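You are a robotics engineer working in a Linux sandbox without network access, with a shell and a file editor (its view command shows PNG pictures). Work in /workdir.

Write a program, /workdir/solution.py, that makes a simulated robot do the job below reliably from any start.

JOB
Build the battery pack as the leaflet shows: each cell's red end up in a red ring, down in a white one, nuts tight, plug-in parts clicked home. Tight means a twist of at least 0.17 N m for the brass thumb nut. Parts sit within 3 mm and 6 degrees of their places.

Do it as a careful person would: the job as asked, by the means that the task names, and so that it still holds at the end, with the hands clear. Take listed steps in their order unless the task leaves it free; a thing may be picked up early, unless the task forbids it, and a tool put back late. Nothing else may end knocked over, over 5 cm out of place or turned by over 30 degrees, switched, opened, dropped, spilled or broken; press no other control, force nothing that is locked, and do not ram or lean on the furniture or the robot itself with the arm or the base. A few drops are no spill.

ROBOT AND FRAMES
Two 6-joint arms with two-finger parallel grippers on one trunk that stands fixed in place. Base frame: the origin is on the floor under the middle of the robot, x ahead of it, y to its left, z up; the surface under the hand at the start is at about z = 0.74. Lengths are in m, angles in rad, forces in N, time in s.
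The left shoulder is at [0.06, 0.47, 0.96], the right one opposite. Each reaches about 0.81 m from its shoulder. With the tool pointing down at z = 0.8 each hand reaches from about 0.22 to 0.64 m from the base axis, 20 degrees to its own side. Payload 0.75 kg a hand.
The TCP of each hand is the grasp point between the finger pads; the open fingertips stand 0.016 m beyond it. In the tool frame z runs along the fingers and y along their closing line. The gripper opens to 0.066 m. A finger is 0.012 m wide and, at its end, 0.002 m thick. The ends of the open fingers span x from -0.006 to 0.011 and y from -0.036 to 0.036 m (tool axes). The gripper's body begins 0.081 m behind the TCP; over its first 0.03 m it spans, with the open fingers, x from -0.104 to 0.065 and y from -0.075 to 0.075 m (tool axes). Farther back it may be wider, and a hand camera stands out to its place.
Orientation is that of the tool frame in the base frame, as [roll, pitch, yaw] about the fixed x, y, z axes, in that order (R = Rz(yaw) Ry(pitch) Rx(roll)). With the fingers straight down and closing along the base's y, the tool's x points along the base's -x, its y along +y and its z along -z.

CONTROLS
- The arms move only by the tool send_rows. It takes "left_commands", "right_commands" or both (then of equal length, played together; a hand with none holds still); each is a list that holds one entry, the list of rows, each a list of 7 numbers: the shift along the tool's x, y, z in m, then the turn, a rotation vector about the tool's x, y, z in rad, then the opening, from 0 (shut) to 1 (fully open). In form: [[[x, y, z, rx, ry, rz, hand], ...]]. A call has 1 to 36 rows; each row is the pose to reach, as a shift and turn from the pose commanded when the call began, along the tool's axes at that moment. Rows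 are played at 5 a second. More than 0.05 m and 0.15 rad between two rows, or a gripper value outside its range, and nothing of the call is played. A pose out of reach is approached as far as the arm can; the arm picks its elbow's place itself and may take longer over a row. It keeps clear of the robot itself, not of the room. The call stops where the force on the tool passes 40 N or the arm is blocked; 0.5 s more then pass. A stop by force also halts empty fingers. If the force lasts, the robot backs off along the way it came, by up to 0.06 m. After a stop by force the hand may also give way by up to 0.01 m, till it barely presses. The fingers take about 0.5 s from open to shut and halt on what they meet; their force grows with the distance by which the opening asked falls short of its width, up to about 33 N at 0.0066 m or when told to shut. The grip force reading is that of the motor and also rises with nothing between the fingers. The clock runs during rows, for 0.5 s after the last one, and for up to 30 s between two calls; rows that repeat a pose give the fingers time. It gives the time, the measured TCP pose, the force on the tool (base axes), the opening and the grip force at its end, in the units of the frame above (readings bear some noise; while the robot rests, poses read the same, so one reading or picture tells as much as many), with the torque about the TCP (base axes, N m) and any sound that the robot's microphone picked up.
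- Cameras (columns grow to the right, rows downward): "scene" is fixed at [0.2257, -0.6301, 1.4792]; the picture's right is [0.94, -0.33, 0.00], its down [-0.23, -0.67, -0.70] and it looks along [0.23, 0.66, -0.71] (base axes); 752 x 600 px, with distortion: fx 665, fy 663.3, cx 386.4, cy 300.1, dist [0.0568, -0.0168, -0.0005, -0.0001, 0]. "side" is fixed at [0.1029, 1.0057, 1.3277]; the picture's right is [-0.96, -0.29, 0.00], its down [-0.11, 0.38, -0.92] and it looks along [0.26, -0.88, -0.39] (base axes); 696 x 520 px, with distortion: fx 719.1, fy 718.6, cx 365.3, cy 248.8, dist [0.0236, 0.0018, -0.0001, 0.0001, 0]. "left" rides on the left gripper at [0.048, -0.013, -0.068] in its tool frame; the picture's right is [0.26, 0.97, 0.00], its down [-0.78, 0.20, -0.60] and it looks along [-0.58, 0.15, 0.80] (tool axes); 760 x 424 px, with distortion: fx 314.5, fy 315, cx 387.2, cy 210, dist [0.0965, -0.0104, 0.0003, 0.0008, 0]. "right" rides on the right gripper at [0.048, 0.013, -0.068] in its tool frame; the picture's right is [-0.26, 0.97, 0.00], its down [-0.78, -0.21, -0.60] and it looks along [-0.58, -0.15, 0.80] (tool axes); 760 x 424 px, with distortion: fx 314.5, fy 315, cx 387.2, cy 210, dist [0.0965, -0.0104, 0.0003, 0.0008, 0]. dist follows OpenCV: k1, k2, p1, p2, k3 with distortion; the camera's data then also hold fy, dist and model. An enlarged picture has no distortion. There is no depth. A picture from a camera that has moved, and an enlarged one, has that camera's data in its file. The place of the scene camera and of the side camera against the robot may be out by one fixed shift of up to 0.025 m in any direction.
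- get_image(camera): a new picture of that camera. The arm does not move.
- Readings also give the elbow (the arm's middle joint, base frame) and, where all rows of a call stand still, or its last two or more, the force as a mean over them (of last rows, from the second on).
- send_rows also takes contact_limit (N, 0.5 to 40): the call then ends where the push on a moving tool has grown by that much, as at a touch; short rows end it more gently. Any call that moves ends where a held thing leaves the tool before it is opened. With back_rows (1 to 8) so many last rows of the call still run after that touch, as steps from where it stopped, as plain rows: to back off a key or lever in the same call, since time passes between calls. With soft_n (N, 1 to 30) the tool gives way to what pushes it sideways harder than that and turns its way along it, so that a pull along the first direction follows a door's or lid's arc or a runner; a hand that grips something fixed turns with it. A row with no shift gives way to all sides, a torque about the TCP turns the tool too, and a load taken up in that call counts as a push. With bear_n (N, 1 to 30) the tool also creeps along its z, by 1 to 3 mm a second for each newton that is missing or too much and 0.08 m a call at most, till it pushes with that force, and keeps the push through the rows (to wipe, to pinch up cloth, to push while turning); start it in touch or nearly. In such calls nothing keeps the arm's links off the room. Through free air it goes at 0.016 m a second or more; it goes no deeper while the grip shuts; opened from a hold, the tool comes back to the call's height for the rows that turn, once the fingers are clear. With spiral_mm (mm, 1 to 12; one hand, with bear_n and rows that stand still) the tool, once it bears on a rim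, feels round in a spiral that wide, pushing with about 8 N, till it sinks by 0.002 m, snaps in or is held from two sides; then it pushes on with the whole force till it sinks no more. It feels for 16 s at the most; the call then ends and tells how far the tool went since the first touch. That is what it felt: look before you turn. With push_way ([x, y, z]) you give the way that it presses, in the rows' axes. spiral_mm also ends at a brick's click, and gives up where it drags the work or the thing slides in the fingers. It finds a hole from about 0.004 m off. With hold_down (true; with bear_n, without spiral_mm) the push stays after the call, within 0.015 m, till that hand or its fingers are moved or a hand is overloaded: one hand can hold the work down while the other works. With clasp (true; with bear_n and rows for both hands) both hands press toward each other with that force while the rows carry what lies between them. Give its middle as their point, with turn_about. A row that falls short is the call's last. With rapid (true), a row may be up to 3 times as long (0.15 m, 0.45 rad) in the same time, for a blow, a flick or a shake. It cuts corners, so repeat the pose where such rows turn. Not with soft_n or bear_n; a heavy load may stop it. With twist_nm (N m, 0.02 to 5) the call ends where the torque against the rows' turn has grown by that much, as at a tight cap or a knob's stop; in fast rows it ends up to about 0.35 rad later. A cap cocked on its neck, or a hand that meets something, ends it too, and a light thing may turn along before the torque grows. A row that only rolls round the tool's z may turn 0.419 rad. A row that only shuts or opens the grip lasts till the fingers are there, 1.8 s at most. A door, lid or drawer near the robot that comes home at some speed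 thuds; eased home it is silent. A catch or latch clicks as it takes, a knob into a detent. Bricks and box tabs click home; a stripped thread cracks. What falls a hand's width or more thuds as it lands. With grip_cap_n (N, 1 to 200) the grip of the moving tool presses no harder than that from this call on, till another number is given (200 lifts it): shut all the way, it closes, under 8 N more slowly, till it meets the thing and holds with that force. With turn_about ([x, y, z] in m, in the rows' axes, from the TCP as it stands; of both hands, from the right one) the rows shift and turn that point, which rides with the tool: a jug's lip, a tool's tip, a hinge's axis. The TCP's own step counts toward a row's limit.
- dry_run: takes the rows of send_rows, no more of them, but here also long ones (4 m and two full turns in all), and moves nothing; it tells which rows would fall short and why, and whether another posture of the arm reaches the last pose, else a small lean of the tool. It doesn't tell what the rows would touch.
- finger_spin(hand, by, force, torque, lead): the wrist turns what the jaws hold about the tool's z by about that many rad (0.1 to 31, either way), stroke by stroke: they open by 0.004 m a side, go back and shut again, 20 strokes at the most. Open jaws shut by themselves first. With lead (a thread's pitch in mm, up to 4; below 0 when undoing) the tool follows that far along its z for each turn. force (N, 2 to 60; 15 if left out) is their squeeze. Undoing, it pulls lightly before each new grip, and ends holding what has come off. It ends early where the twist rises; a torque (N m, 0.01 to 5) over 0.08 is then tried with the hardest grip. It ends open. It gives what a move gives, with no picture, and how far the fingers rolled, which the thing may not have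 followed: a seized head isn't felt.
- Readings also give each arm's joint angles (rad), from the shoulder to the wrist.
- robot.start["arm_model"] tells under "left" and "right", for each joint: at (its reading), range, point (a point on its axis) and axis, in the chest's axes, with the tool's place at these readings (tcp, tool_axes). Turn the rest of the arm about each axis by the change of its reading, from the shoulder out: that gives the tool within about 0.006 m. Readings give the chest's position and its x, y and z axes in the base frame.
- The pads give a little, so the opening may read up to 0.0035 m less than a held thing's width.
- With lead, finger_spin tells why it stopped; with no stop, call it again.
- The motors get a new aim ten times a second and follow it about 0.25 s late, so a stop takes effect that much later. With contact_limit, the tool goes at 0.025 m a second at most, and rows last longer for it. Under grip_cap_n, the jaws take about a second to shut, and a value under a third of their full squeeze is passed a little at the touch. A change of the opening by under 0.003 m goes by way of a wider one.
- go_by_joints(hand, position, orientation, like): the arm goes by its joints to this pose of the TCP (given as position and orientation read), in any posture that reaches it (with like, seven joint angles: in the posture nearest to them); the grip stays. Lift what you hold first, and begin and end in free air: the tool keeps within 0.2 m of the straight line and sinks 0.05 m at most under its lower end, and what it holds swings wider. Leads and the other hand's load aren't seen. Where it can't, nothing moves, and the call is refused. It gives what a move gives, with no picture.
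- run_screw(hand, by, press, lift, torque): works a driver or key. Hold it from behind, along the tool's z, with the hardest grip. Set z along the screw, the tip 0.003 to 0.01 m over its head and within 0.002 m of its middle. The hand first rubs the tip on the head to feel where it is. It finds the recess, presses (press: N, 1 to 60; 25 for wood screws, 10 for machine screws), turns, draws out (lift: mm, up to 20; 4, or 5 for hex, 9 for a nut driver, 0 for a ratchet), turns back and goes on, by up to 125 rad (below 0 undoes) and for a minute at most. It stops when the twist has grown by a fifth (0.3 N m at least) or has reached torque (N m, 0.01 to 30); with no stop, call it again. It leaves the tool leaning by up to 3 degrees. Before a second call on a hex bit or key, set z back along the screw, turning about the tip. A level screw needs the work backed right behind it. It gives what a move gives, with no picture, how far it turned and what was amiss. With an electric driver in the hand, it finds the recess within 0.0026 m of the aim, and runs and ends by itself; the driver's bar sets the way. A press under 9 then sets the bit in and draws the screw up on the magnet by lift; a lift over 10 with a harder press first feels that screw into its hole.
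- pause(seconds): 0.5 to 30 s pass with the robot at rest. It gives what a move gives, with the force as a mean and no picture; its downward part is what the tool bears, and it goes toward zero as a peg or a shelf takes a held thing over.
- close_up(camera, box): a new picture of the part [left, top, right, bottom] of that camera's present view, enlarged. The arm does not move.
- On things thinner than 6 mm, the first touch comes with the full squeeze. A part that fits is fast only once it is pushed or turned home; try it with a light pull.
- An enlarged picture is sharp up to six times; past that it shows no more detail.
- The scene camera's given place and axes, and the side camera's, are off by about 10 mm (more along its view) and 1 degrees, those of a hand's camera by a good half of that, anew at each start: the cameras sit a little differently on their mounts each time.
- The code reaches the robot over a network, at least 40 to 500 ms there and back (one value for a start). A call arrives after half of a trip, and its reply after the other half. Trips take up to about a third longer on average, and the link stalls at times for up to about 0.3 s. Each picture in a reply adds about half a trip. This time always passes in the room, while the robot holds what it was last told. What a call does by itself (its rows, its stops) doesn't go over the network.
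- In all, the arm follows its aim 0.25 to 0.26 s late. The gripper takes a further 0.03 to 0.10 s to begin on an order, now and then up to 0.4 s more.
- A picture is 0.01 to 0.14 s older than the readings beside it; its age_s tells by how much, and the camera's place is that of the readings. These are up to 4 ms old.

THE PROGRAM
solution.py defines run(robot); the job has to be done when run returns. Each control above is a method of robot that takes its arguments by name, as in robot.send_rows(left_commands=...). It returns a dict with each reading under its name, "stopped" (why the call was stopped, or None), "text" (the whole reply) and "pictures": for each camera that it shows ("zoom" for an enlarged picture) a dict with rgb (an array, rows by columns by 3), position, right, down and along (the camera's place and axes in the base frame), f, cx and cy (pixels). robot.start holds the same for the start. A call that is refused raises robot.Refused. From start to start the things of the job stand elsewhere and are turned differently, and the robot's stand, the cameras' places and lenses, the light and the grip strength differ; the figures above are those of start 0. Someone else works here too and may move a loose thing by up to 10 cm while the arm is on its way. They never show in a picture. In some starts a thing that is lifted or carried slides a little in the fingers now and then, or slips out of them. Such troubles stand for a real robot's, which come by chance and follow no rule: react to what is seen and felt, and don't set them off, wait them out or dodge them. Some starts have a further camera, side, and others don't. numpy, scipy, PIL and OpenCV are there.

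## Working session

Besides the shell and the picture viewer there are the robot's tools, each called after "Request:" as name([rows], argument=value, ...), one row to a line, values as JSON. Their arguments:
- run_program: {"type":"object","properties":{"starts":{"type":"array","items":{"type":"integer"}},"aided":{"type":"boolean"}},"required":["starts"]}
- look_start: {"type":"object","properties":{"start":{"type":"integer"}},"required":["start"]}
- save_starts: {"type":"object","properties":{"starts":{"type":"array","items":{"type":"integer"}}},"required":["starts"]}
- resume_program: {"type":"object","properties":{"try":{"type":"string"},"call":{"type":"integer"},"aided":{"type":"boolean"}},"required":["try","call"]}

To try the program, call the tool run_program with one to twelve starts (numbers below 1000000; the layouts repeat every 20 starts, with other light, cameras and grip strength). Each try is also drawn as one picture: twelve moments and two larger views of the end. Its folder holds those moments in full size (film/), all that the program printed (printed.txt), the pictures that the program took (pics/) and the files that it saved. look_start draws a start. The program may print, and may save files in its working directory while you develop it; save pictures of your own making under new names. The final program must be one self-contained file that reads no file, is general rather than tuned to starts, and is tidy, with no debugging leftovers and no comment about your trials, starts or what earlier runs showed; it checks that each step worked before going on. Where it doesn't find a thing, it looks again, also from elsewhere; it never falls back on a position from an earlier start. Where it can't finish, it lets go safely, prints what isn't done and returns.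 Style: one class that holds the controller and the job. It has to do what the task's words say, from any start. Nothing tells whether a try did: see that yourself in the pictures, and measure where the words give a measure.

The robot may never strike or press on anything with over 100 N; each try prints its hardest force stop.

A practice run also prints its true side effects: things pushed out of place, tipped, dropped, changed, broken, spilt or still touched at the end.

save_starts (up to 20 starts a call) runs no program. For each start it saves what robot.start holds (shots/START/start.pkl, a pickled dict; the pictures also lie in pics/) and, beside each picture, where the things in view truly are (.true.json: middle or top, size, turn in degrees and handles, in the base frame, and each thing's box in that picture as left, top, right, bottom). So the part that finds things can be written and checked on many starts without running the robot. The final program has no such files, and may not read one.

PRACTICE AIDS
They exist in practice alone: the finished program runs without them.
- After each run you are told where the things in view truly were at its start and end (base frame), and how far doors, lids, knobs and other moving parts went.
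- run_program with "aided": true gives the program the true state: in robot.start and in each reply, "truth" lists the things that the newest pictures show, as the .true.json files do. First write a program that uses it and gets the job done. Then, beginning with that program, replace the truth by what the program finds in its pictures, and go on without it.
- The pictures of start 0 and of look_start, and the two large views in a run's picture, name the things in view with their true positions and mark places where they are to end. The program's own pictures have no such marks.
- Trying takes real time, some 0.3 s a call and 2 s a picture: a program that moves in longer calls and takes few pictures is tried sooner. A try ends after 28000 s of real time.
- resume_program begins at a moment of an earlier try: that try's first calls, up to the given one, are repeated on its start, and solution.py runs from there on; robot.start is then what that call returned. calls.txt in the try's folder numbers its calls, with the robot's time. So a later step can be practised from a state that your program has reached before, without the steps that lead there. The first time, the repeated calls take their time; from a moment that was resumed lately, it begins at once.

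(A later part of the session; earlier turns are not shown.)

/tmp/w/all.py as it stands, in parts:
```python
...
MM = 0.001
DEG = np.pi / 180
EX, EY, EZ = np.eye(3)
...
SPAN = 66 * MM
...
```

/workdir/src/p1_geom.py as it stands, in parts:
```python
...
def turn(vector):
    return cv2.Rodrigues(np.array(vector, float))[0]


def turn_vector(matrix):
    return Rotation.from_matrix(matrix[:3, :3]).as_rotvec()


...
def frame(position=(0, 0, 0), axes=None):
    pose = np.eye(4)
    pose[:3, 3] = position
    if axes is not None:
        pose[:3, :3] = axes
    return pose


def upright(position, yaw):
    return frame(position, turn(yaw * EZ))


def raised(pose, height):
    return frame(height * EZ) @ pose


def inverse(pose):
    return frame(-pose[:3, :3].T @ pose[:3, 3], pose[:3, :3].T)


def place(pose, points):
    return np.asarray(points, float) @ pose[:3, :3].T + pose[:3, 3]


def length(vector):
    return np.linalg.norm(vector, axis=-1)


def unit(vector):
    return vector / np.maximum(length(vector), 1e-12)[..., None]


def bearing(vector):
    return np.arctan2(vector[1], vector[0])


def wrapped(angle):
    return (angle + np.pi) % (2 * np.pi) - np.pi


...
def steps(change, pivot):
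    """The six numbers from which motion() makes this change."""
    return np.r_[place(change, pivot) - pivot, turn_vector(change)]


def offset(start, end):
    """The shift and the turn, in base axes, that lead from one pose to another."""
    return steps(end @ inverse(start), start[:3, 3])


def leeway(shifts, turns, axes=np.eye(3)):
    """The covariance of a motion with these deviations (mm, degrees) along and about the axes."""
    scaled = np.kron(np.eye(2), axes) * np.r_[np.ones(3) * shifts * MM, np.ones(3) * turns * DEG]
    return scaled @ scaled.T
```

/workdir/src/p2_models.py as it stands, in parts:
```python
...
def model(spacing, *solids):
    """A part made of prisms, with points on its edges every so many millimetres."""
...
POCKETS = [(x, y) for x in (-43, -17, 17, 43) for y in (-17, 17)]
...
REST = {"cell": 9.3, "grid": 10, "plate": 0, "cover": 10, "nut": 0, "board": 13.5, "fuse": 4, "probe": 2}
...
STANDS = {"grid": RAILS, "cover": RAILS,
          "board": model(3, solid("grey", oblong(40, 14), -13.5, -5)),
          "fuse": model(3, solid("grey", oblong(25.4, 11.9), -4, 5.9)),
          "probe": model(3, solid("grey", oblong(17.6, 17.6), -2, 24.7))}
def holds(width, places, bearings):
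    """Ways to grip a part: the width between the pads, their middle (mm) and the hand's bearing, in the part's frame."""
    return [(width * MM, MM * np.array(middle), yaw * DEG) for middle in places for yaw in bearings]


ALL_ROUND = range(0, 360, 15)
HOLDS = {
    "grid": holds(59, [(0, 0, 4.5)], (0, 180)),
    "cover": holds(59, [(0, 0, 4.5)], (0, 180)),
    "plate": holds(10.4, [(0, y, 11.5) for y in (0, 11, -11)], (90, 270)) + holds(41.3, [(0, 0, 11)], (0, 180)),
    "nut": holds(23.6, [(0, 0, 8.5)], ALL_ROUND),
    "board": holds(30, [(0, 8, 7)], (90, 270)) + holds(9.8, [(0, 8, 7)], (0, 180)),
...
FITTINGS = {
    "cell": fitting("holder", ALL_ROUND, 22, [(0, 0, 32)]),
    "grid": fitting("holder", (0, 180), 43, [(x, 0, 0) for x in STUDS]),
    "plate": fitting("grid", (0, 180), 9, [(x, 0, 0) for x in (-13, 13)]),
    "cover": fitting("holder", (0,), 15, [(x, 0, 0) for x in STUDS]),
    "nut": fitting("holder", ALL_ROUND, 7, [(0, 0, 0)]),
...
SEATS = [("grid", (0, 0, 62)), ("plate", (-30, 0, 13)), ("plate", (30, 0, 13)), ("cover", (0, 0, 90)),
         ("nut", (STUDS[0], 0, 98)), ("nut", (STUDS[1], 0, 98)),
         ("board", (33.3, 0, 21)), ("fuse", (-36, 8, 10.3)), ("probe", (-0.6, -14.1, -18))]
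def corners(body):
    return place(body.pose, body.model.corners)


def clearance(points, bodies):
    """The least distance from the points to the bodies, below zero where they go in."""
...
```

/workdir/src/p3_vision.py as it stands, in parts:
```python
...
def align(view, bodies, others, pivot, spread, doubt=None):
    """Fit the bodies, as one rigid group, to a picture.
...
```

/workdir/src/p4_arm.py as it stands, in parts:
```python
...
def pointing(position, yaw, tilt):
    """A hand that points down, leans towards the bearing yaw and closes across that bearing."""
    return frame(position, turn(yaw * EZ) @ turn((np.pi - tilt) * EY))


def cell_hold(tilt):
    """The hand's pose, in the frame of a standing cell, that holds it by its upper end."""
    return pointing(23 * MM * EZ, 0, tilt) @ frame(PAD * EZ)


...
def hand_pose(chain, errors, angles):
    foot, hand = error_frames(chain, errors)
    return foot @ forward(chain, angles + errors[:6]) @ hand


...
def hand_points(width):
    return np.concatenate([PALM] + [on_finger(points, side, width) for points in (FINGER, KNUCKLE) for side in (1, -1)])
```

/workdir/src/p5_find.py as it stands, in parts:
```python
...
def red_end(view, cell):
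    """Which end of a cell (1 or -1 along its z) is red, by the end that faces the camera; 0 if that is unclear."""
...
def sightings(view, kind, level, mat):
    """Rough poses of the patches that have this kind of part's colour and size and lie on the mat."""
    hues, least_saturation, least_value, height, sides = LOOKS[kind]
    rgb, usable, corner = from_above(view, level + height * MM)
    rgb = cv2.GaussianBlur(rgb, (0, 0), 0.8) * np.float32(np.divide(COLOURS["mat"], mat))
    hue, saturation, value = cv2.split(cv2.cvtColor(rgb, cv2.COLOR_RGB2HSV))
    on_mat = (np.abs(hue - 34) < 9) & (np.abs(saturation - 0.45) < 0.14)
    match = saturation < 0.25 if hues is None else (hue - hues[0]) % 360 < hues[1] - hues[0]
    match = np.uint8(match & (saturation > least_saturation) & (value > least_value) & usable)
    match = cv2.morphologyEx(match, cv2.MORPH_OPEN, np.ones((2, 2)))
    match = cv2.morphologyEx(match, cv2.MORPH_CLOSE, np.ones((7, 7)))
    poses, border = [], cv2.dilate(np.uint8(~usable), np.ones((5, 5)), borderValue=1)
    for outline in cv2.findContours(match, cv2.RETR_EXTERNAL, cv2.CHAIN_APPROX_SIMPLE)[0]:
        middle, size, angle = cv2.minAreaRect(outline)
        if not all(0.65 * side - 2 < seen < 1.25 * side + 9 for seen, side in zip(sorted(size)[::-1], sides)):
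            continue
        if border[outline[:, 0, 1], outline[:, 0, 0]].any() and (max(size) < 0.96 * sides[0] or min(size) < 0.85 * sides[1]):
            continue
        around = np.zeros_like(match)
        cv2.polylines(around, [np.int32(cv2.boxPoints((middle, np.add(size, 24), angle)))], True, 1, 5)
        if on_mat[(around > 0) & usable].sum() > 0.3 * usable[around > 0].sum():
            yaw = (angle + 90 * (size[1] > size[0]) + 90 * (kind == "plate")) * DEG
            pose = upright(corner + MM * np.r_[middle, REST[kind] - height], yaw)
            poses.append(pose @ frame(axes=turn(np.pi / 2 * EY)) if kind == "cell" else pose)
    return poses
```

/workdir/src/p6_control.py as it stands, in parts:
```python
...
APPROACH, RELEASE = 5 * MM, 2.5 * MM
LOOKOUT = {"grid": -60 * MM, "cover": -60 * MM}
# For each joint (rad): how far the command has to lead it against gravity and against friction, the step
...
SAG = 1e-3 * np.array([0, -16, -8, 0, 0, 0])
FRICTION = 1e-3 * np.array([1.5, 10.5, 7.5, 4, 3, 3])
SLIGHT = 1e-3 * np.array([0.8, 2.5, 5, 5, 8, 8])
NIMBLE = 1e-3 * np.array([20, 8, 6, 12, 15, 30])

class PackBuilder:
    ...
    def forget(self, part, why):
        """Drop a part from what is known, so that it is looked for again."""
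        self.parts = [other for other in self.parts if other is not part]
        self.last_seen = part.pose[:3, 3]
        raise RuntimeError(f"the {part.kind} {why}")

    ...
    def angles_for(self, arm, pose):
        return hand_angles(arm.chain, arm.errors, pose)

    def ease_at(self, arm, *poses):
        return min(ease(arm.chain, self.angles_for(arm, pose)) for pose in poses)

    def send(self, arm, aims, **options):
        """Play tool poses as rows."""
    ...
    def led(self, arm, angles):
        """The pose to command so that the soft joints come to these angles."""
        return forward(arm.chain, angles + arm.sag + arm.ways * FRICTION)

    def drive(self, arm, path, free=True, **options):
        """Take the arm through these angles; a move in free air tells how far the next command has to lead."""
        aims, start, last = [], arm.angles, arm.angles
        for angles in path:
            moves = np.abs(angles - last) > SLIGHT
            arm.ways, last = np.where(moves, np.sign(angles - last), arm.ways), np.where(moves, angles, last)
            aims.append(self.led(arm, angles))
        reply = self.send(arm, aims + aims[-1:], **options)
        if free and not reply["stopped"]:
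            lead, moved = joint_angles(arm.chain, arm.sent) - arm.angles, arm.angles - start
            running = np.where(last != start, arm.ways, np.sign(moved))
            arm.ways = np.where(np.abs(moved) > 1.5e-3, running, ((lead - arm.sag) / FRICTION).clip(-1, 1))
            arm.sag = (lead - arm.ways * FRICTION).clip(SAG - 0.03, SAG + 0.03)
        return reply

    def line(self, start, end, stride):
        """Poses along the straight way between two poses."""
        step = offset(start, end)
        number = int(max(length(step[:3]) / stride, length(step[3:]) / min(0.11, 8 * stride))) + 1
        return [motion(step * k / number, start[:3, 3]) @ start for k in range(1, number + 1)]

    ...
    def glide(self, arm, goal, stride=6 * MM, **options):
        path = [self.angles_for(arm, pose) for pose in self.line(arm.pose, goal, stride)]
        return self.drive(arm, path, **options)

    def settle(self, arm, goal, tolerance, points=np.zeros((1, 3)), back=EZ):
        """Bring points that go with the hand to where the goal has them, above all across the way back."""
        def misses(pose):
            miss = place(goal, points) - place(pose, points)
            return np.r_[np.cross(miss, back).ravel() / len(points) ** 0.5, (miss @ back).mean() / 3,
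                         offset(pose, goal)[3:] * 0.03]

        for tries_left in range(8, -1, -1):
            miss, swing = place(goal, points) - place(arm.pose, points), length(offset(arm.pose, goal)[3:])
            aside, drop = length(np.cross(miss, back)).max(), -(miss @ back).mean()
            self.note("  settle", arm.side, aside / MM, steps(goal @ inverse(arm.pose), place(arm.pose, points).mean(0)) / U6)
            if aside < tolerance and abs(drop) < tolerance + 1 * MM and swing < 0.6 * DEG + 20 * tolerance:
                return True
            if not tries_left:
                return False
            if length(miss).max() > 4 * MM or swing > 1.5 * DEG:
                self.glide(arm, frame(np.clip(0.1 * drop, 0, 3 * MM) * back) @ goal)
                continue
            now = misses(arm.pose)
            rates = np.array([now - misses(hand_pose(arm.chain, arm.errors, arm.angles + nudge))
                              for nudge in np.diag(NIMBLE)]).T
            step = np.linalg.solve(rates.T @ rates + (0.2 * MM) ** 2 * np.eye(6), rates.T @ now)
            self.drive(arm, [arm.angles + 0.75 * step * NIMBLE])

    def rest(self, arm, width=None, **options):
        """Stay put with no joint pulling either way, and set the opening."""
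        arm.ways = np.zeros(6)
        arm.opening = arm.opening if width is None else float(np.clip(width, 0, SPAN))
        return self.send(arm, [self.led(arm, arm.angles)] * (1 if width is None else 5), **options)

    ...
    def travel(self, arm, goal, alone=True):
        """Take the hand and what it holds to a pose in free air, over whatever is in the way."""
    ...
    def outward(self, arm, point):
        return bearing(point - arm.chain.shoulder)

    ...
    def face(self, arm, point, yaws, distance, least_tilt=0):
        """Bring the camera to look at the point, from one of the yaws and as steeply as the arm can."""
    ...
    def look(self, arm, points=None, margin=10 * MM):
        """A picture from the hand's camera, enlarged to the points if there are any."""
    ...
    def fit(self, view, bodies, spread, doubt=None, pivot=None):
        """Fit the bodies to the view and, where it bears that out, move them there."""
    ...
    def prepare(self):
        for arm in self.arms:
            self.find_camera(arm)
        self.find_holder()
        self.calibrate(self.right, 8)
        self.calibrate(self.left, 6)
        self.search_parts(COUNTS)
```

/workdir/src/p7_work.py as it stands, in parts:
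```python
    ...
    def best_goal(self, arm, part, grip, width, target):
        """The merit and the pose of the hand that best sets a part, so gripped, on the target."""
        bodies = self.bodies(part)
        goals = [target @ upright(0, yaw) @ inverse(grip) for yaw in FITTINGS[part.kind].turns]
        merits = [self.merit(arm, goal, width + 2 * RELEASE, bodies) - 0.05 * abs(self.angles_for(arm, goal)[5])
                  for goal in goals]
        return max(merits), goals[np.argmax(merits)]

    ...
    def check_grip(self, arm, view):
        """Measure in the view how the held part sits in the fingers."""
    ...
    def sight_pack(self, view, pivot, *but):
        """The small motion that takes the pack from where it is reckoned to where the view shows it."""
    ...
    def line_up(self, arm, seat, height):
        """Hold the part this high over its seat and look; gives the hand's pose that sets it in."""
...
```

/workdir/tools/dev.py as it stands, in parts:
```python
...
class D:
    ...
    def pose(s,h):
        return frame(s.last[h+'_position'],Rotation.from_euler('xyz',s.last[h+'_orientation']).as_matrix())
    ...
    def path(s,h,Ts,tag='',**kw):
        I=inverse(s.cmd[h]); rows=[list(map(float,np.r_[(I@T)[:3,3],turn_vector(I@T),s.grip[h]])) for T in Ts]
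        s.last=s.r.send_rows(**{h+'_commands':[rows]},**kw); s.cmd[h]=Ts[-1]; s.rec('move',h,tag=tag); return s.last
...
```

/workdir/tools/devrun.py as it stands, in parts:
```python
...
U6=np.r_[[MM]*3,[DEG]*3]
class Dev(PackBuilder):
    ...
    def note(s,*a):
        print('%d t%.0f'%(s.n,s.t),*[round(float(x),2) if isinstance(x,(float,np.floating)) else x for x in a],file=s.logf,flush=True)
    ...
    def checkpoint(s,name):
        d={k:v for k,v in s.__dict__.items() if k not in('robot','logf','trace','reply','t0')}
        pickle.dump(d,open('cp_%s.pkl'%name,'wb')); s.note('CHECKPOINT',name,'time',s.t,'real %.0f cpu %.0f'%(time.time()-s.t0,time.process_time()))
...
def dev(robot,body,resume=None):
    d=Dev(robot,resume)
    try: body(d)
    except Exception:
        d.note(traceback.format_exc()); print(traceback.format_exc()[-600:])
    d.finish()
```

```bash
cd /workdir; python3 - <<'E'
p='src/p6_control.py'; s=open(p).read()
s=s.replace('''FRICTION = 1e-3 * np.array([1.5, 10.5, 7.5, 4, 3, 3])
SLIGHT = 1e-3 * np.array([0.8, 2.5, 5, 5, 8, 8])
NIMBLE = 1e-3 * np.array([20, 8, 6, 12, 15, 30])''','''FRICTION = 1e-3 * np.array([1.5, 12, 8, 4, 3, 3])
SLIGHT = 1e-3 * np.array([0.8, 2.5, 5, 4, 4, 5])
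NIMBLE = 1e-3 * np.array([20, 3, 5, 10, 15, 30])''')
a=s.index('    def drive('); b=s.index('    def line(')
s=s[:a]+'''    def drive(self, arm, path, free=True, **options):
        """Take the arm through these angles; what a move in free air falls short by is added to the next."""
        aims, last = [], arm.angles
        for angles in path:
            moves = np.abs(angles - last) > SLIGHT
            arm.ways, last = np.where(moves, np.sign(angles - last), arm.ways), np.where(moves, angles, last)
            aims.append(self.led(arm, angles))
        reply = self.send(arm, aims + aims[-1:], **options)
        if free and not reply["stopped"]:
            arm.sag = (arm.sag + path[-1] - arm.angles).clip(SAG - 0.04, SAG + 0.04)
        return reply

'''+s[b:]
a=s.index('    def settle('); b=s.index('    def rest(')
s=s[:a]+'''    def correction(self, arm, goal, points, back):
        """The small change of the nimble joints that takes out the points' miss across the way back."""
        def misses(pose):
            miss = np.cross(place(goal, points) - place(pose, points), back)
            return np.r_[miss.ravel() / len(points) ** 0.5, offset(pose, goal)[3:] * 0.03]

        now = misses(arm.pose)
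        rates = np.array([now - misses(hand_pose(arm.chain, arm.errors, arm.angles + nudge)) for nudge in np.diag(NIMBLE)])
        return NIMBLE * np.linalg.solve(rates @ rates.T + (0.2 * MM) ** 2 * np.eye(6), rates @ now)

    def close_in(self, arm, goal, least, points=np.zeros((1, 3)), back=EZ, steer=0.8, most=25 * MM):
        """Come up to the goal in ever shorter steps that steer the points onto their line; gives the gap that stays.

        The big joints never turn back on this way, so their friction does not throw the hand about."""
        def gap_left():
            return (place(arm.pose, points) - place(goal, points)).mean(0) @ back

        stalls = 0
        while stalls < 2 and gap_left() > 1 * MM:
            gap = gap_left()
            step = min(max(0.55 * gap, least), max(gap, 2 * MM), most)
            here, there = frame(gap * back) @ goal, frame((gap - step) * back) @ goal
            if step > 9 * MM:
                self.glide(arm, there)
            else:
                change = self.angles_for(arm, there) - self.angles_for(arm, here) + steer * self.correction(arm, goal, points, back)
                self.drive(arm, [arm.angles + share * change for share in (0.5, 1)])
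            stalls = stalls + 1 if gap - gap_left() < 0.35 * step else 0
            self.note("  step", arm.side, step / MM, -steps(goal @ inverse(arm.pose), place(arm.pose, points).mean(0)) / U6, self.reply[arm.side + "_force"])
        return gap_left()

'''+s[b:]
open(p,'w').write(s)
E
cat > solution.py <<'E'
exec(open('/workdir/tools/devrun.py').read())
def body(d):
    arm=d.right
    seat=d.seats[0]
    part, fitting = arm.held, FITTINGS[seat.kind]
    target=d.target(seat)
    goal=d.line_up(arm,seat,80*MM)
    points = place(arm.grip, fitting.points * (1, 1, -np.sign(target[2, 2])))
    d.close_in(arm, raised(goal, fitting.entry + 12 * MM), 10 * MM, points)
    near = place(goal, points)
    view = d.look(arm, np.r_[corners(part), near + 30 * MM * EX, near - 30 * MM * EX, near + 30 * MM * EY, near - 30 * MM * EY], 4 * MM)
    d.check_grip(arm, view)
    target = d.best_goal(arm, part, arm.grip, arm.held_width, d.target(seat))[1] @ arm.grip
    goal = d.sight_pack(view, target[:3, 3]) @ target @ inverse(arm.grip)
    points = place(arm.grip, fitting.points * (1, 1, -np.sign(target[2, 2])))
    for off in [(0,0),(1,0),(-1,0),(0,1),(0,-1),(2,0),(-2,0),(0,2),(0,-2),(0,0)]:
        g=frame(MM*np.r_[off,0])@goal
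        d.note('OFF',off)
        d.close_in(arm, raised(g, fitting.entry), 2.5 * MM, points)
        d.note('in'); d.close_in(arm, raised(g, fitting.entry-5*MM), 2.5 * MM, points)
        d.glide(arm, raised(g, fitting.entry+30*MM), 8 * MM)
def run(robot): dev(robot,body,'/workdir/runs/014_start12/cp_held.pkl')
E
```

```text
(no output)
```

Request:
resume_program(try="014_start12", call=138)

```text
start 12: the program ran to its end; ended at 387 s after 83 calls; force stops 0; side effects: pack cell is still touched; picture: runs/016_start12/film.png
truly, at the start (base frame, m): teal lithium cell middle [0.375, 0.245, 0.757], turned 90.0 degrees; teal lithium cell middle [0.375, 0.195, 0.757], turned 90.0 degrees; teal lithium cell middle [0.375, 0.145, 0.757], turned 90.0 degrees; teal lithium cell middle [0.375, 0.095, 0.757], turned 90.0 degrees; teal lithium cell middle [0.475, 0.245, 0.757], turned 90.0 degrees; teal lithium cell middle [0.475, 0.195, 0.757], turned 90.0 degrees; teal lithium cell middle [0.475, 0.145, 0.757], turned 90.0 degrees; teal lithium cell middle [0.475, 0.095, 0.757], turned 90.0 degrees; cell spacer grid middle [0.365, -0.272, 0.769], turned -90.0 degrees; copper contact plate middle [0.585, 0.225, 0.756], turned -90.0 degrees; copper contact plate middle [0.585, 0.14, 0.756], turned -90.0 degrees; battery pack cover middle [0.46, -0.272, 0.767], turned -90.0 degrees; brass thumb nut middle [0.555, 0.078, 0.754], turned 90.0 degrees; brass thumb nut middle [0.61, 0.078, 0.754], turned 90.0 degrees; green temperature probe middle [0.57, -0.262, 0.772], turned -90.0 degrees; blue blade fuse middle [0.57, -0.21, 0.761], turned -90.0 degrees
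truly, at the end (base frame, m): teal lithium cell middle [0.375, 0.245, 0.757], turned 90.0 degrees; teal lithium cell middle [0.375, 0.195, 0.757], turned 90.0 degrees; teal lithium cell middle [0.375, 0.145, 0.757], turned 90.0 degrees; teal lithium cell middle [0.522, -0.006, 0.838], turned 135.0 degrees; teal lithium cell middle [0.475, 0.245, 0.757], turned 90.0 degrees; teal lithium cell middle [0.475, 0.195, 0.757], turned 90.0 degrees; teal lithium cell middle [0.475, 0.145, 0.757], turned 90.0 degrees; teal lithium cell middle [0.475, 0.095, 0.757], turned 90.0 degrees; cell spacer grid middle [0.365, -0.272, 0.769], turned -90.0 degrees; copper contact plate middle [0.585, 0.225, 0.756], turned -90.0 degrees; copper contact plate middle [0.585, 0.14, 0.756], turned -90.0 degrees; battery pack cover middle [0.46, -0.272, 0.767], turned -90.0 degrees; brass thumb nut middle [0.555, 0.078, 0.754], turned 90.0 degrees; brass thumb nut middle [0.61, 0.078, 0.754], turned 90.0 degrees; green temperature probe middle [0.57, -0.262, 0.772], turned -90.0 degrees; blue blade fuse middle [0.57, -0.21, 0.761], turned -90.0 degrees
```

```bash
cd /workdir; cut -c1-200 runs/016_start12/log.txt
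```

```text
138 t252 resumed /workdir/runs/014_start12/cp_held.pkl
141 t262 fit v0141 cell 0.78 90 [ 1.9  0.9 -1.2 -0.1  0.1 -0. ] [0.2 0.1 0.1 0.1 0.2 1.5]
141 t262 grip [10.3  0.1 17.6] [28.9 -0.1 49.5]
141 t262 pack v0141 0.69 10 [ 0.3  0.  -0.   0.1  0.2 -0. ] [0.6 0.7 1.5 0.3 0.3 0.3]
142 t264   step right 23.98 [-1.1 -4.9 16.4 -0.9  0.6 -0.1] [0.9, 1.9, 3.7]
143 t266   step right 10.0 [ 0.6 -0.5  6.4  0.2 -0.2 -0.2] [0.0, 0.0, 2.5]
144 t267   step right 6.36 [-0.7 -0.4 -2.4  0.   0.   0. ] [-2.6, -3.2, 1.2]
145 t267 fit v0145 cell 0.85 96 [ 0.1  0.1 -0.1 -0.1  0.1 -0. ] [0.2 0.1 0.1 0.1 0.2 1.5]
145 t267 grip [10.3  0.  17.7] [29.  -0.1 49.4]
145 t267 pack v0145 0.88 91 [ 0.5  0.1  0.4 -0.2  0.1  0. ] [0.1 0.1 0.2 0.1 0.1 0.1]
145 t267 OFF (0, 0)
146 t270   step right 5.04 [-0.6  0.1  4.5  0.3  0.   0.1] [1.6, 2.9, 2.3]
147 t271   step right 2.5 [-0.   0.8  3.6  0.5 -0.1 -0. ] [1.4, 1.5, 2.3]
148 t272   step right 2.5 [-0.8  0.   1.3  0.5 -0.1 -0. ] [1.6, 2.2, 3.0]
149 t274   step right 2.0 [-0.2  0.3 -0.5  0.4 -0.3  0.1] [-1.3, -0.6, 1.8]
149 t274 in
150 t275   step right 2.5 [ 0.4  0.4  2.9  0.4 -0.4  0.3] [-2.2, -2.7, 3.4]
151 t277   step right 2.5 [ 0.2 -0.4 -2.   0.1 -0.2  0.3] [-5.4, -6.5, 2.4]
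152 t279 OFF (1, 0)
153 t281   step right 14.59 [-0.1  2.8 17.2  0.3  0.1  0. ] [-1.3, -0.9, 2.0]
154 t282   step right 9.48 [ 0.8  0.4  9.4 -0.2 -0.3  0.3] [1.6, 1.2, 3.4]
155 t284   step right 5.17 [ 0.2 -1.5  3.1 -0.3 -0.3  0.2] [2.1, 1.4, 2.2]
156 t285   step right 2.5 [ 0.4 -0.9 -0.3 -0.1 -0.2  0.1] [-0.6, 0.2, 1.9]
156 t285 in
157 t286   step right 2.58 [ 0.4 -0.2  3.5  0.  -0.3 -0.2] [-0.7, -0.8, 4.8]
158 t288   step right 2.5 [ 0.4  0.5  2.7  0.2 -0.4 -0.2] [-0.2, -0.6, 6.1]
159 t289   step right 2.5 [-1.  -0.4 -4.6 -0.   0.3 -0.1] [-8.5, -8.0, 1.1]
160 t292 OFF (-1, 0)
161 t293   step right 14.34 [ 1.9  0.5 17.7  0.2 -0.3 -0.1] [0.9, 0.5, 2.5]
162 t295   step right 9.72 [ 0.4 -0.4  7.7  0.1 -0.2  0.1] [1.4, 0.7, 3.2]
163 t296   step right 4.25 [-0.7 -0.5  3.4  0.1 -0.1  0.1] [-2.3, -1.7, 1.8]
164 t298   step right 2.5 [-0.6 -0.1  0.4  0.1 -0.1 -0. ] [0.7, 0.4, 2.5]
164 t298 in
165 t299   step right 2.98 [-0.2  0.6  4.1  0.2 -0.2  0.1] [-1.4, -1.7, 2.2]
166 t300   step right 2.5 [ 0.9 -0.7  0.2  0.1 -0.2 -0.1] [-1.6, -2.9, 2.6]
167 t303 OFF (0, 1)
168 t304   step right 14.04 [-0.7  1.4 17.2  0.2 -0.1 -0.1] [0.3, 0.7, 2.5]
169 t306   step right 9.47 [ 1.1  1.   7.5  0.2 -0.2 -0.1] [0.4, 1.6, 1.6]
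170 t307   step right 4.15 [ 0.3 -1.2  3.2 -0.1 -0.1  0.4] [0.3, 1.7, 2.3]
171 t309   step right 2.5 [ 0.2 -0.7  0.7  0.2  0.2 -0.1] [1.3, 0.9, 2.8]
171 t309 in
172 t310   step right 3.14 [ 0.5 -0.4  3.6  0.3  0.1 -0.1] [-1.1, -1.3, 4.1]
173 t312   step right 2.5 [ 1.3  0.1  3.3  0.5 -0.1 -0.1] [-1.2, -2.2, 6.4]
174 t313   step right 2.5 [ 0.5 -0.9 -2.6 -0.  -0.1  0. ] [-2.7, -2.6, 1.6]
175 t315 OFF (0, -1)
176 t317   step right 13.98 [-1.6  1.4 14.8  0.2 -0.  -0.1] [1.9, 2.4, 2.3]
177 t318   step right 8.16 [ 2.  -1.   8.4 -0.  -0.4  0.5] [0.5, 1.0, 2.0]
178 t320   step right 4.6 [ 1.  -1.4  1.4  0.3 -0.2 -0.1] [1.4, 0.2, 1.9]
179 t321   step right 2.0 [-1.2 -0.9 -0.9  0.1  0.2 -0.2] [-9.4, -9.5, 0.9]
179 t321 in
180 t323   step right 2.5 [-0.1  0.1  1.8  0.3  0.  -0.2] [-5.1, -5.5, 1.2]
181 t324   step right 2.0 [ 0.3  0.6  0.7  0.3 -0.2  0.2] [0.4, 0.8, 3.0]
182 t326 OFF (2, 0)
183 t328   step right 15.65 [ 0.4  0.7 15.7  0.5 -0.4 -0.2] [0.5, 1.1, 2.2]
184 t329   step right 8.64 [-0.1  0.2  7.   0.3 -0.2 -0.3] [0.8, 1.2, 2.6]
185 t331   step right 3.83 [-0.8 -0.6  2.   0.3 -0.2 -0.2] [0.5, -0.2, 3.0]
186 t332   step right 2.0 [-1.2 -1.3 -1.  -0.1 -0.2  0.3] [-4.2, -5.4, 1.5]
186 t332 in
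187 t334   step right 2.5 [-1.5 -0.9  1.2 -0.1 -0.  -0.2] [-7.9, -7.5, 2.4]
188 t335   step right 2.0 [-0.1  1.2 -0.4  0.3 -0.4 -0. ] [-4.3, -3.7, 1.8]
189 t337 OFF (-2, 0)
190 t339   step right 15.41 [ 0.  -1.4 13.6  0.1 -0.2  0.2] [11.9, 13.2, -2.3]
191 t340   step right 7.51 [ 1.6  0.2 12.1  0.5 -0.5  0. ] [0.1, -1.1, 2.1]
192 t342   step right 6.68 [ 0.4  0.6  5.1  0.5 -0.4 -0. ] [0.7, -0.2, 2.6]
193 t343   step right 2.8 [ 0.5  0.3  1.5  0.4 -0.3 -0.1] [0.1, 0.1, 2.1]
194 t345   step right 2.0 [-0.1  0.3 -0.2  0.3 -0.2 -0.2] [-3.4, -4.0, 2.3]
194 t345 in
195 t346   step right 2.66 [ 0.1  0.5  4.8  0.3 -0.2 -0.2] [-7.6, -7.9, 5.5]
196 t348   step right 2.66 [ 0.7  1.1  4.5  0.4 -0.3 -0.1] [-6.4, -7.3, 6.5]
197 t350 OFF (0, 2)
198 t351   step right 9.99 [ 0.4  2.4 15.9  0.6 -0.3 -0. ] [-7.3, -7.3, 1.1]
199 t353   step right 8.76 [-1.3 -0.1  5.5  0.2  0.5  0.1] [-0.2, 0.5, 2.2]
200 t354   step right 3.02 [ 0.3 -0.8  2.9  0.1  0.   0.3] [0.7, 1.1, 2.3]
201 t356   step right 2.5 [ 0.4 -0.9 -0.3  0.1 -0.   0.2] [2.0, 0.6, 3.0]
201 t356 in
202 t357   step right 2.59 [ 1.2 -0.8  2.9  0.1 -0.2  0.1] [1.1, 0.5, 3.6]
203 t359   step right 2.5 [ 1.3 -1.1 -0.6 -0.  -0.2  0.2] [-2.5, -2.4, 2.0]
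204 t361 OFF (0, -2)
205 t362   step right 14.24 [-2.2  1.7 11.2  0.3  0.2  0.2] [10.7, 11.8, -2.2]
206 t364   step right 6.18 [ 1.1  0.6  9.5  0.6 -0.2  0.2] [1.5, 1.1, 3.3]
207 t365   step right 5.25 [ 0.4 -0.2  4.   0.4 -0.1  0.1] [1.8, 0.8, 2.7]
208 t367   step right 2.5 [-0.9 -0.   1.3  0.4 -0.   0.2] [1.4, 0.4, 2.1]
209 t368   step right 2.0 [-0.6  0.2  0.1  0.4 -0.   0.2] [0.8, -0.1, 2.5]
209 t368 in
210 t370   step right 2.8 [-0.3  0.7  4.4  0.5 -0.2  0.2] [0.1, -1.0, 4.6]
211 t371   step right 2.5 [ 0.2  0.8  4.4  0.3 -0.5 -0.3] [-2.2, -2.7, 4.7]
212 t373 OFF (0, 0)
213 t374   step right 10.77 [ 2.  -1.4 13.7 -0.1 -0.3 -0.1] [0.2, -0.6, 2.7]
214 t376   step right 7.54 [ 1.2 -0.1  6.2 -0.1 -0.3 -0.1] [2.1, 1.0, 3.0]
215 t377   step right 3.4 [-0.1 -0.2  2.1  0.1 -0.2 -0.1] [1.9, 1.7, 2.9]
216 t379   step right 2.11 [ 0.1  0.2  1.1  0.1 -0.2 -0.1] [0.0, 2.4, 2.3]
217 t380   step right 2.0 [ 0.2  0.1 -0.4  0.1 -0.2 -0.1] [0.0, 0.7, 2.6]
217 t380 in
218 t382   step right 2.54 [ 0.6  0.2  3.2  0.3 -0.4 -0.1] [3.1, 2.0, 2.1]
219 t383   step right 2.5 [ 0.9  0.3  1.5  0.4 -0.5 -0.1] [4.0, 2.8, 3.9]
220 t385   step right 2.0 [-1.2 -1.6 -3.8 -0.2 -0.   0.4] [-2.5, -4.5, 2.2]
221 t387 CHECKPOINT end time 386.9 real 145 cpu 2
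```

```bash
cd /workdir; python3 - <<'E'
p='src/p6_control.py'; s=open(p).read()
s=s.replace("while stalls < 2 and gap_left() > 1 * MM:","while stalls < patience and gap_left() > 1 * MM:")
s=s.replace("back=EZ, steer=0.8, most=25 * MM):","back=EZ, most=25 * MM, patience=2):")
s=s.replace("+ steer * self.correction","+ 0.8 * self.correction")
open(p,'w').write(s)
p='src/p2_models.py'; s=open(p).read()
s=s.replace('''HOLDS = {
''','''LYING = frame(axes=turn(np.pi / 2 * EY))
HOLDS = {
    "cell": holds(18.25, [(0, 0, 0)], (0, 180)),
''')
s=s.replace('holds(23.6, [(0, 0, 8.5)], ALL_ROUND)','holds(23.6, [(0, 0, 10)], ALL_ROUND)')
open(p,'w').write(s)
p='src/p5_find.py'; s=open(p).read()
s=s.replace('pose @ frame(axes=turn(np.pi / 2 * EY)) if','pose @ LYING if')
open(p,'w').write(s)
E
cat > src/p7_work.py <<'E'
    # ------------------------------------------------------------------------ choosing grips

    def merit(self, arm, pose, width, bodies, rise=45 * MM):
        """How well a hand fits at this pose and above it: over 0 where it can be, 1 where it has room to spare."""
        freedom = (self.ease_at(arm, pose, raised(pose, rise)) - 0.1) / 0.3
        if freedom < 0:
            return freedom
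        points = place(pose, hand_points(width))
        return min(freedom, min(points[:, 2].min() - self.level, clearance(points, bodies)) / (2 * MM), 1)

    def best_goal(self, arm, part, grip, width, targets):
        """The merit and the pose of the hand that best sets a part, so gripped, on one of the targets."""
        bodies, goals = self.bodies(part), [target @ inverse(grip) for target in targets]
        merits = [self.merit(arm, goal, width + 2 * RELEASE, bodies) - 0.05 * abs(self.angles_for(arm, goal)[5])
                  for goal in goals]
        return max(merits), goals[np.argmax(merits)]

    def best_hold(self, part, targets):
        """The arm and the grip that best take a part from where it is to one of the targets."""
        best, bodies = Record(merit=-np.inf), self.bodies(part)
        for tilt in np.arange(0, 43, 3) * DEG:
            for arm in self.arms if 1 - 0.6 * tilt > best.merit else ():
                options = []
                for width, middle, yaw in HOLDS[part.kind]:
                    hand = pointing(middle, yaw, tilt) @ frame(PAD * EZ)
                    grip = inverse(hand) @ (LYING if part.kind == "cell" else np.eye(4))
                    hand = part.pose @ inverse(grip)
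                    cost = 0.6 * tilt + 0.2 * (width != HOLDS[part.kind][0][0]) + 0.05 * abs(self.angles_for(arm, hand)[5])
                    merit = self.merit(arm, hand, min(width + 2 * APPROACH, SPAN), bodies)
                    if merit > 0:
                        options.append(Record(merit=merit - cost, cost=cost, arm=arm, grip=grip, width=width, tilt=tilt, yaw=yaw, middle=middle))
                for option in sorted(options, key=lambda option: -option.merit)[:len(HOLDS[part.kind]) // len(targets) + 3]:
                    if option.merit > best.merit:
                        merit = self.best_goal(arm, part, option.grip, option.width, targets)[0]
                        option.merit = min(option.merit, merit - option.cost)
                        best = option if merit > 0 and option.merit > best.merit else best
        return best

    def hold_for(self, part, seat):
        """How to pick a part up for a seat. A cell goes into the left hand, its lower end ahead, to be passed on."""
        if part.kind != "cell":
            return self.best_hold(part, self.targets(seat))
        hand = pointing(part.pose[:3, 3] - PAD * EZ, bearing(-seat.local[2, 2] * part.pose[:3, 2]), 0)
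        width = HOLDS["cell"][0][0]
        merit = self.merit(self.left, hand, width + 2 * APPROACH, self.bodies(part))
        return Record(merit=merit if merit > 0 else -np.inf, arm=self.left, grip=inverse(hand) @ part.pose, width=width)

    # ------------------------------------------------------------------------ picking up

    def locate(self, arm, part):
        """Fit a loose part in an enlarged picture."""
        view = self.look(arm, corners(part))
        if not self.fit(view, [part], leeway((4, 4, 1.5), (0.7, 0.7, 8)), (7 * MM, 5 * DEG * EZ)).good:
            self.forget(part, "is not where it was")
        return view

    def squeeze(self, arm, part, width):
        """Shut the fingers on the part."""
        self.rest(arm, 0)
        self.note("gripped", part.kind, arm.width / MM)
        if not width - 4 * MM < arm.width < width + 2.5 * MM:
            raise RuntimeError(f"the fingers missed the {part.kind}")
        arm.held, arm.held_width, arm.grip = part, arm.width, inverse(arm.pose) @ part.pose

    def pick(self, part, hold):
        arm = hold.arm
        self.note("hold", part.kind, arm.side, {key: value for key, value in vars(hold).items() if key not in ("arm", "grip")})
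        arm.opening = min(hold.width + 2 * APPROACH, SPAN)
        self.travel(arm, raised(part.pose @ inverse(hold.grip), 40 * MM))
        self.locate(arm, part)
        if self.close_in(arm, part.pose @ inverse(hold.grip), 6 * MM) > 4 * MM:
            raise RuntimeError(f"the fingers did not get round the {part.kind}")
        self.squeeze(arm, part, hold.width)
        self.glide(arm, raised(arm.pose, 40 * MM))

    def let_go(self, arm, room):
        arm.held = None
        self.rest(arm, arm.held_width + 1.5 * MM + 2 * room)

    def check_grip(self, arm, view):
        """Measure in the view how the held part sits in the fingers."""
        part, axes = arm.held, arm.pose[:3, :3]
        result = self.fit(view, [part], leeway((2, 1, 2), (1.5, 5, 1.5), axes), (5 * MM, 6 * DEG * axes[:, 1]),
                          place(arm.pose, -PAD * EZ))
        if not result.good:
            raise RuntimeError(f"the {part.kind} is not seen in the fingers")
        arm.grip = inverse(arm.pose) @ part.pose
        self.note("grip", arm.grip[:3, 3] / MM, arm.grip[:3, 2] / DEG)

    def put_down(self, arm, targets):
        """Lay the held part on the mat."""
        part = arm.held
        goal = self.best_goal(arm, part, arm.grip, arm.held_width, targets)[1]
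        target = goal @ arm.grip
        self.travel(arm, raised(goal, 35 * MM))
        self.check_grip(arm, self.look(arm, corners(part)))
        self.close_in(arm, raised(target @ inverse(arm.grip), -2 * MM), 4 * MM)
        self.let_go(arm, APPROACH)
        self.glide(arm, raised(arm.pose, 45 * MM))

    def relay(self, part, seat):
        """Move a part to a free place between the arms, from which it can be taken to its seat."""
        home = part.pose
        height = self.level + MM * (REST[part.kind] if part.kind not in STANDS else 0)
        for x, y in RELAY_SPOTS:
            targets = []
            for yaw in np.arange(0, 360, 360 if len(FITTINGS[part.kind].turns) > 2 and part.kind != "cell" else 45) * DEG:
                part.pose = upright((x, y, height), yaw) @ (LYING if part.kind == "cell" else np.eye(4))
                if clearance(corners(part), self.bodies(part)) > 15 * MM:
                    targets.append((self.hold_for(part, seat).merit, part.pose))
            best = max([merit for merit, _ in targets], default=-np.inf)
            targets = [pose for merit, pose in targets if merit > best - 0.3]
            part.pose = home
            if targets and len(FITTINGS[part.kind].turns) > 2 and part.kind != "cell":
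                targets = [targets[0] @ upright(0, yaw) for yaw in FITTINGS[part.kind].turns]
            hold = self.best_hold(part, targets) if targets else None
            if hold and hold.merit > -np.inf:
                self.pick(part, hold)
                self.put_down(hold.arm, targets)
                return
        raise RuntimeError(f"the {part.kind} is out of reach")

    def fetch(self, seat):
        """Get a part for the seat into a hand that can set it in."""
        part = min(self.loose(seat.kind), key=lambda part: length(part.pose[:3, 3] - (*RELAY_SPOTS[0], self.level)))
        if seat.kind == "cell":
            self.read_cell(self.left, part)
        hold = self.hold_for(part, seat)
        if hold.merit == -np.inf:
            self.relay(part, seat)
            hold = self.hold_for(part, seat)
        if hold.merit == -np.inf:
            raise RuntimeError(f"there is no way to grip the {part.kind}")
        self.pick(part, hold)
        return self.hand_over(seat) if seat.kind == "cell" else hold.arm

    # ------------------------------------------------------------------------ cells

    def read_cell(self, arm, cell):
        """Look at one end of a lying cell and turn its frame so that z runs to the red end."""
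        ahead = self.outward(arm, cell.pose[:3, 3])
        yaw = min((bearing(way * cell.pose[:3, 2]) for way in (1, -1)), key=lambda yaw: abs(wrapped(yaw - ahead)))
        for tilt in (20, 30):
            if self.face(arm, cell.pose[:3, 3], [yaw, yaw + 0.4, yaw - 0.4], 0.17, tilt * DEG):
                view = self.locate(arm, cell)
                end = red_end(view, cell)
                self.note("red end", end * cell.pose[:3, 2])
                if end:
                    cell.pose = cell.pose @ frame(axes=np.diag([1, end, end]))
                    return
        raise RuntimeError("the cell's red end was not made out")

    def hand_over(self, seat):
        """Pass the cell from the left hand to the right one, which takes it by its upper end."""
        giver, taker, cell, up = self.left, self.right, self.left.held, seat.local[2, 2]
        tilt = max(np.arange(5, 31, 5) * DEG, key=lambda tilt: self.best_goal(
            taker, cell, inverse(frame(axes=seat.local[:3, :3]) @ cell_hold(tilt)), giver.held_width, self.targets(seat))[0] - 0.6 * tilt)
        self.note("tilt", tilt / DEG)
        self.travel(giver, pointing([0.385, 0, self.level + 0.11], -94 * DEG, 54 * DEG) @ upright(0, np.pi))
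        self.rest(giver)

        def hold():
            axis = up * cell.pose[:3, 2]
            across = unit(np.cross(EZ, -axis))
            return frame(cell.pose[:3, 3], np.c_[np.cross(across, axis), across, axis]) @ cell_hold(tilt)

        taker.opening = 34 * MM
        self.travel(taker, hold() @ frame(-45 * MM * EZ), alone=False)
        view = self.look(taker, corners(cell))
        if not self.fit(view, [cell], leeway(5, 3), (10 * MM, 0 * EZ)).good:
            raise RuntimeError("the cell is not seen in the left hand")
        self.note("red end", red_end(view, cell), up)
        giver.grip, goal = inverse(giver.pose) @ cell.pose, hold()
        self.close_in(taker, goal, 9 * MM, back=-goal[:3, 2])
        self.squeeze(taker, cell, HOLDS["cell"][0][0])
        self.let_go(giver, 8 * MM)
        self.glide(giver, giver.pose @ frame(-45 * MM * EZ))
        return taker

    # ------------------------------------------------------------------------ setting in

    def list_seats(self):
        """All seats in the leaflet's order, the cells' from the farthest to the nearest."""
        seats = [Record(kind="cell", part=None, local=frame(MM * np.r_[pocket, 42.8], np.diag([1, up, up])))
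                 for pocket, up in zip(POCKETS, np.where(np.array(self.holder.paints) == "red", 1, -1))]
        seats.sort(key=lambda seat: -length(self.targets(seat)[0][:3, 3] - self.right.chain.shoulder))
        return seats + [Record(kind=kind, part=None, local=frame(MM * np.array(spot))) for kind, spot in SEATS]

    def loose(self, kind):
        return [part for part in self.parts if part.kind == kind and part.seat is None]

    def pack(self, *but):
        return [body for body in self.bodies(*but) if body is self.holder or getattr(body, "seat", None)]

    def targets(self, seat):
        """The poses in which a part may sit in the seat."""
        fitting = FITTINGS[seat.kind]
        base = next(body for body in self.pack() if body.kind == fitting.base)
        return [base.pose @ seat.local @ upright(0, yaw) for yaw in fitting.turns]

    def sight_pack(self, view, pivot, *but):
        """The small motion that takes the pack from where it is reckoned to where the view shows it."""
        pack = self.pack(*but)
        result = align(view, pack, self.bodies(*pack), pivot, leeway(1.5, 0.3), (4 * MM, 0 * EZ))
        self.note("pack", view.name, result.share, round(result.count), steps(result.change, pivot) / U6, np.sqrt(np.diag(result.spread)) / U6)
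        if result.share < 0.45:
            raise RuntimeError("the pack is not seen")
        return result.change

    def line_up(self, arm, target):
        """Look at the held part and the pack; gives the hand's pose that sets the part on the target."""
        part = arm.held
        around = target[:3, 3] + 28 * MM * np.array([EX, -EX, EY, -EY]) - (part.kind == "cell") * 11 * MM * EZ
        view = self.look(arm, np.r_[corners(part), place(target, part.model.corners), around], 5 * MM)
        self.check_grip(arm, view)
        if len(FITTINGS[part.kind].turns) > 2:
            target = target @ upright(0, turn_vector(inverse(target) @ part.pose)[2])
        return self.sight_pack(view, target[:3, 3]) @ target @ inverse(arm.grip)

    def insert(self, arm, seat):
        """Set the held part into its seat; where it catches, draw back and try a little aside."""
        part, fitting = arm.held, FITTINGS[seat.kind]
        goal = self.best_goal(arm, part, arm.grip, arm.held_width, self.targets(seat))[1]
        target = goal @ arm.grip
        height = 80 * MM if seat.kind == "cell" else fitting.entry + 25 * MM
        for aside in RETRIES:
            if seat.kind in LOOKOUT or aside is RETRIES[0]:
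                self.travel(arm, frame(LOOKOUT.get(seat.kind, 0) * EX) @ raised(goal, height))
                goal = self.line_up(arm, target)
            points = place(arm.grip, fitting.points * (1, 1, target[2, 2]))
            if seat.kind in LOOKOUT:
                self.glide(arm, raised(goal, height), 10 * MM)
            else:
                self.close_in(arm, raised(goal, fitting.entry + 12 * MM), 10 * MM, points)
                goal = self.line_up(arm, target)
            aim = frame(MM * np.r_[aside, 0]) @ goal
            self.close_in(arm, raised(aim, fitting.entry), 2.5 * MM, points)
            self.note("entry")
            if self.close_in(arm, raised(aim, fitting.entry - 4 * MM), 2.5 * MM, points, patience=3) < 1.5 * MM:
                self.note("entered")
                if self.close_in(arm, raised(aim, -2 * MM), 3 * MM, points, most=6 * MM) < 4 * MM:
                    return
            self.glide(arm, raised(goal, fitting.entry + 25 * MM))
        raise RuntimeError(f"the {part.kind} does not go in")

    def leave(self, arm, seat):
        """Let go of a seated part, rise and check in a picture that it sits right."""
        part = arm.held
        self.let_go(arm, RELEASE)
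        self.glide(arm, raised(arm.pose, 45 * MM))
        if seat.kind in LOOKOUT:
            self.travel(arm, frame(LOOKOUT[seat.kind] * EX + 20 * MM * EZ) @ arm.pose)
        part.pose = nominal = min(self.targets(seat), key=lambda pose: length(offset(pose, part.pose)[3:]))
        view = self.look(arm, corners(part), 20 * MM)
        view.pose = inverse(self.sight_pack(view, nominal[:3, 3], part)) @ view.pose
        result = self.fit(view, [part], leeway(1.5, 1.5), (4 * MM, 0 * EZ))
        if not result.good or length(offset(nominal, part.pose)[:3]) > 2.5 * MM:
            raise RuntimeError(f"the {part.kind} does not sit right")
        part.seat, seat.part = seat, part

    def fill(self, seat):
        self.note("SEAT", seat.kind, seat.local[:3, 3] / MM, seat.local[2, 2])
        arm = self.fetch(seat)
        self.insert(arm, seat)
        self.leave(arm, seat)
E
python3 - <<'E'
p='/workdir/src/p6_control.py'; s=open(p).read()
s=s.replace('''LOOKOUT = {''','''RELAY_SPOTS = [(0.385, 0), (0.385, 0.06), (0.385, -0.06), (0.345, 0.03), (0.345, -0.03), (0.42, 0.1), (0.42, -0.14)]
RETRIES = [(0, 0), (0, 0), (0.8, 0), (-0.8, 0), (0, 0.8), (0, -0.8)]
LOOKOUT = {''')
open(p,'w').write(s)
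p='/workdir/src/p7_work.py'; s=open(p).read()
s=s.replace("for aside in RETRIES:","for attempt, aside in enumerate(RETRIES):").replace("aside is RETRIES[0]","attempt == 0")
open(p,'w').write(s)
p='/workdir/src/p2_models.py'; s=open(p).read()
s=s.replace('fitting("holder", ALL_ROUND, 22, [(0, 0, 32)])','fitting("holder", ALL_ROUND, 21.5, [(0, 0, -32)])')
open(p,'w').write(s)
E
cat > solution.py <<'E'
exec(open('/workdir/tools/devrun.py').read())
def body(d):
    d.prepare(); d.seats=d.list_seats(); d.checkpoint('prepared')
    for k,s in enumerate(d.seats[:12]):
        d.fill(s); d.checkpoint('seat%d'%k)
def run(robot): dev(robot,body)
E
```

```text
(no output)
```

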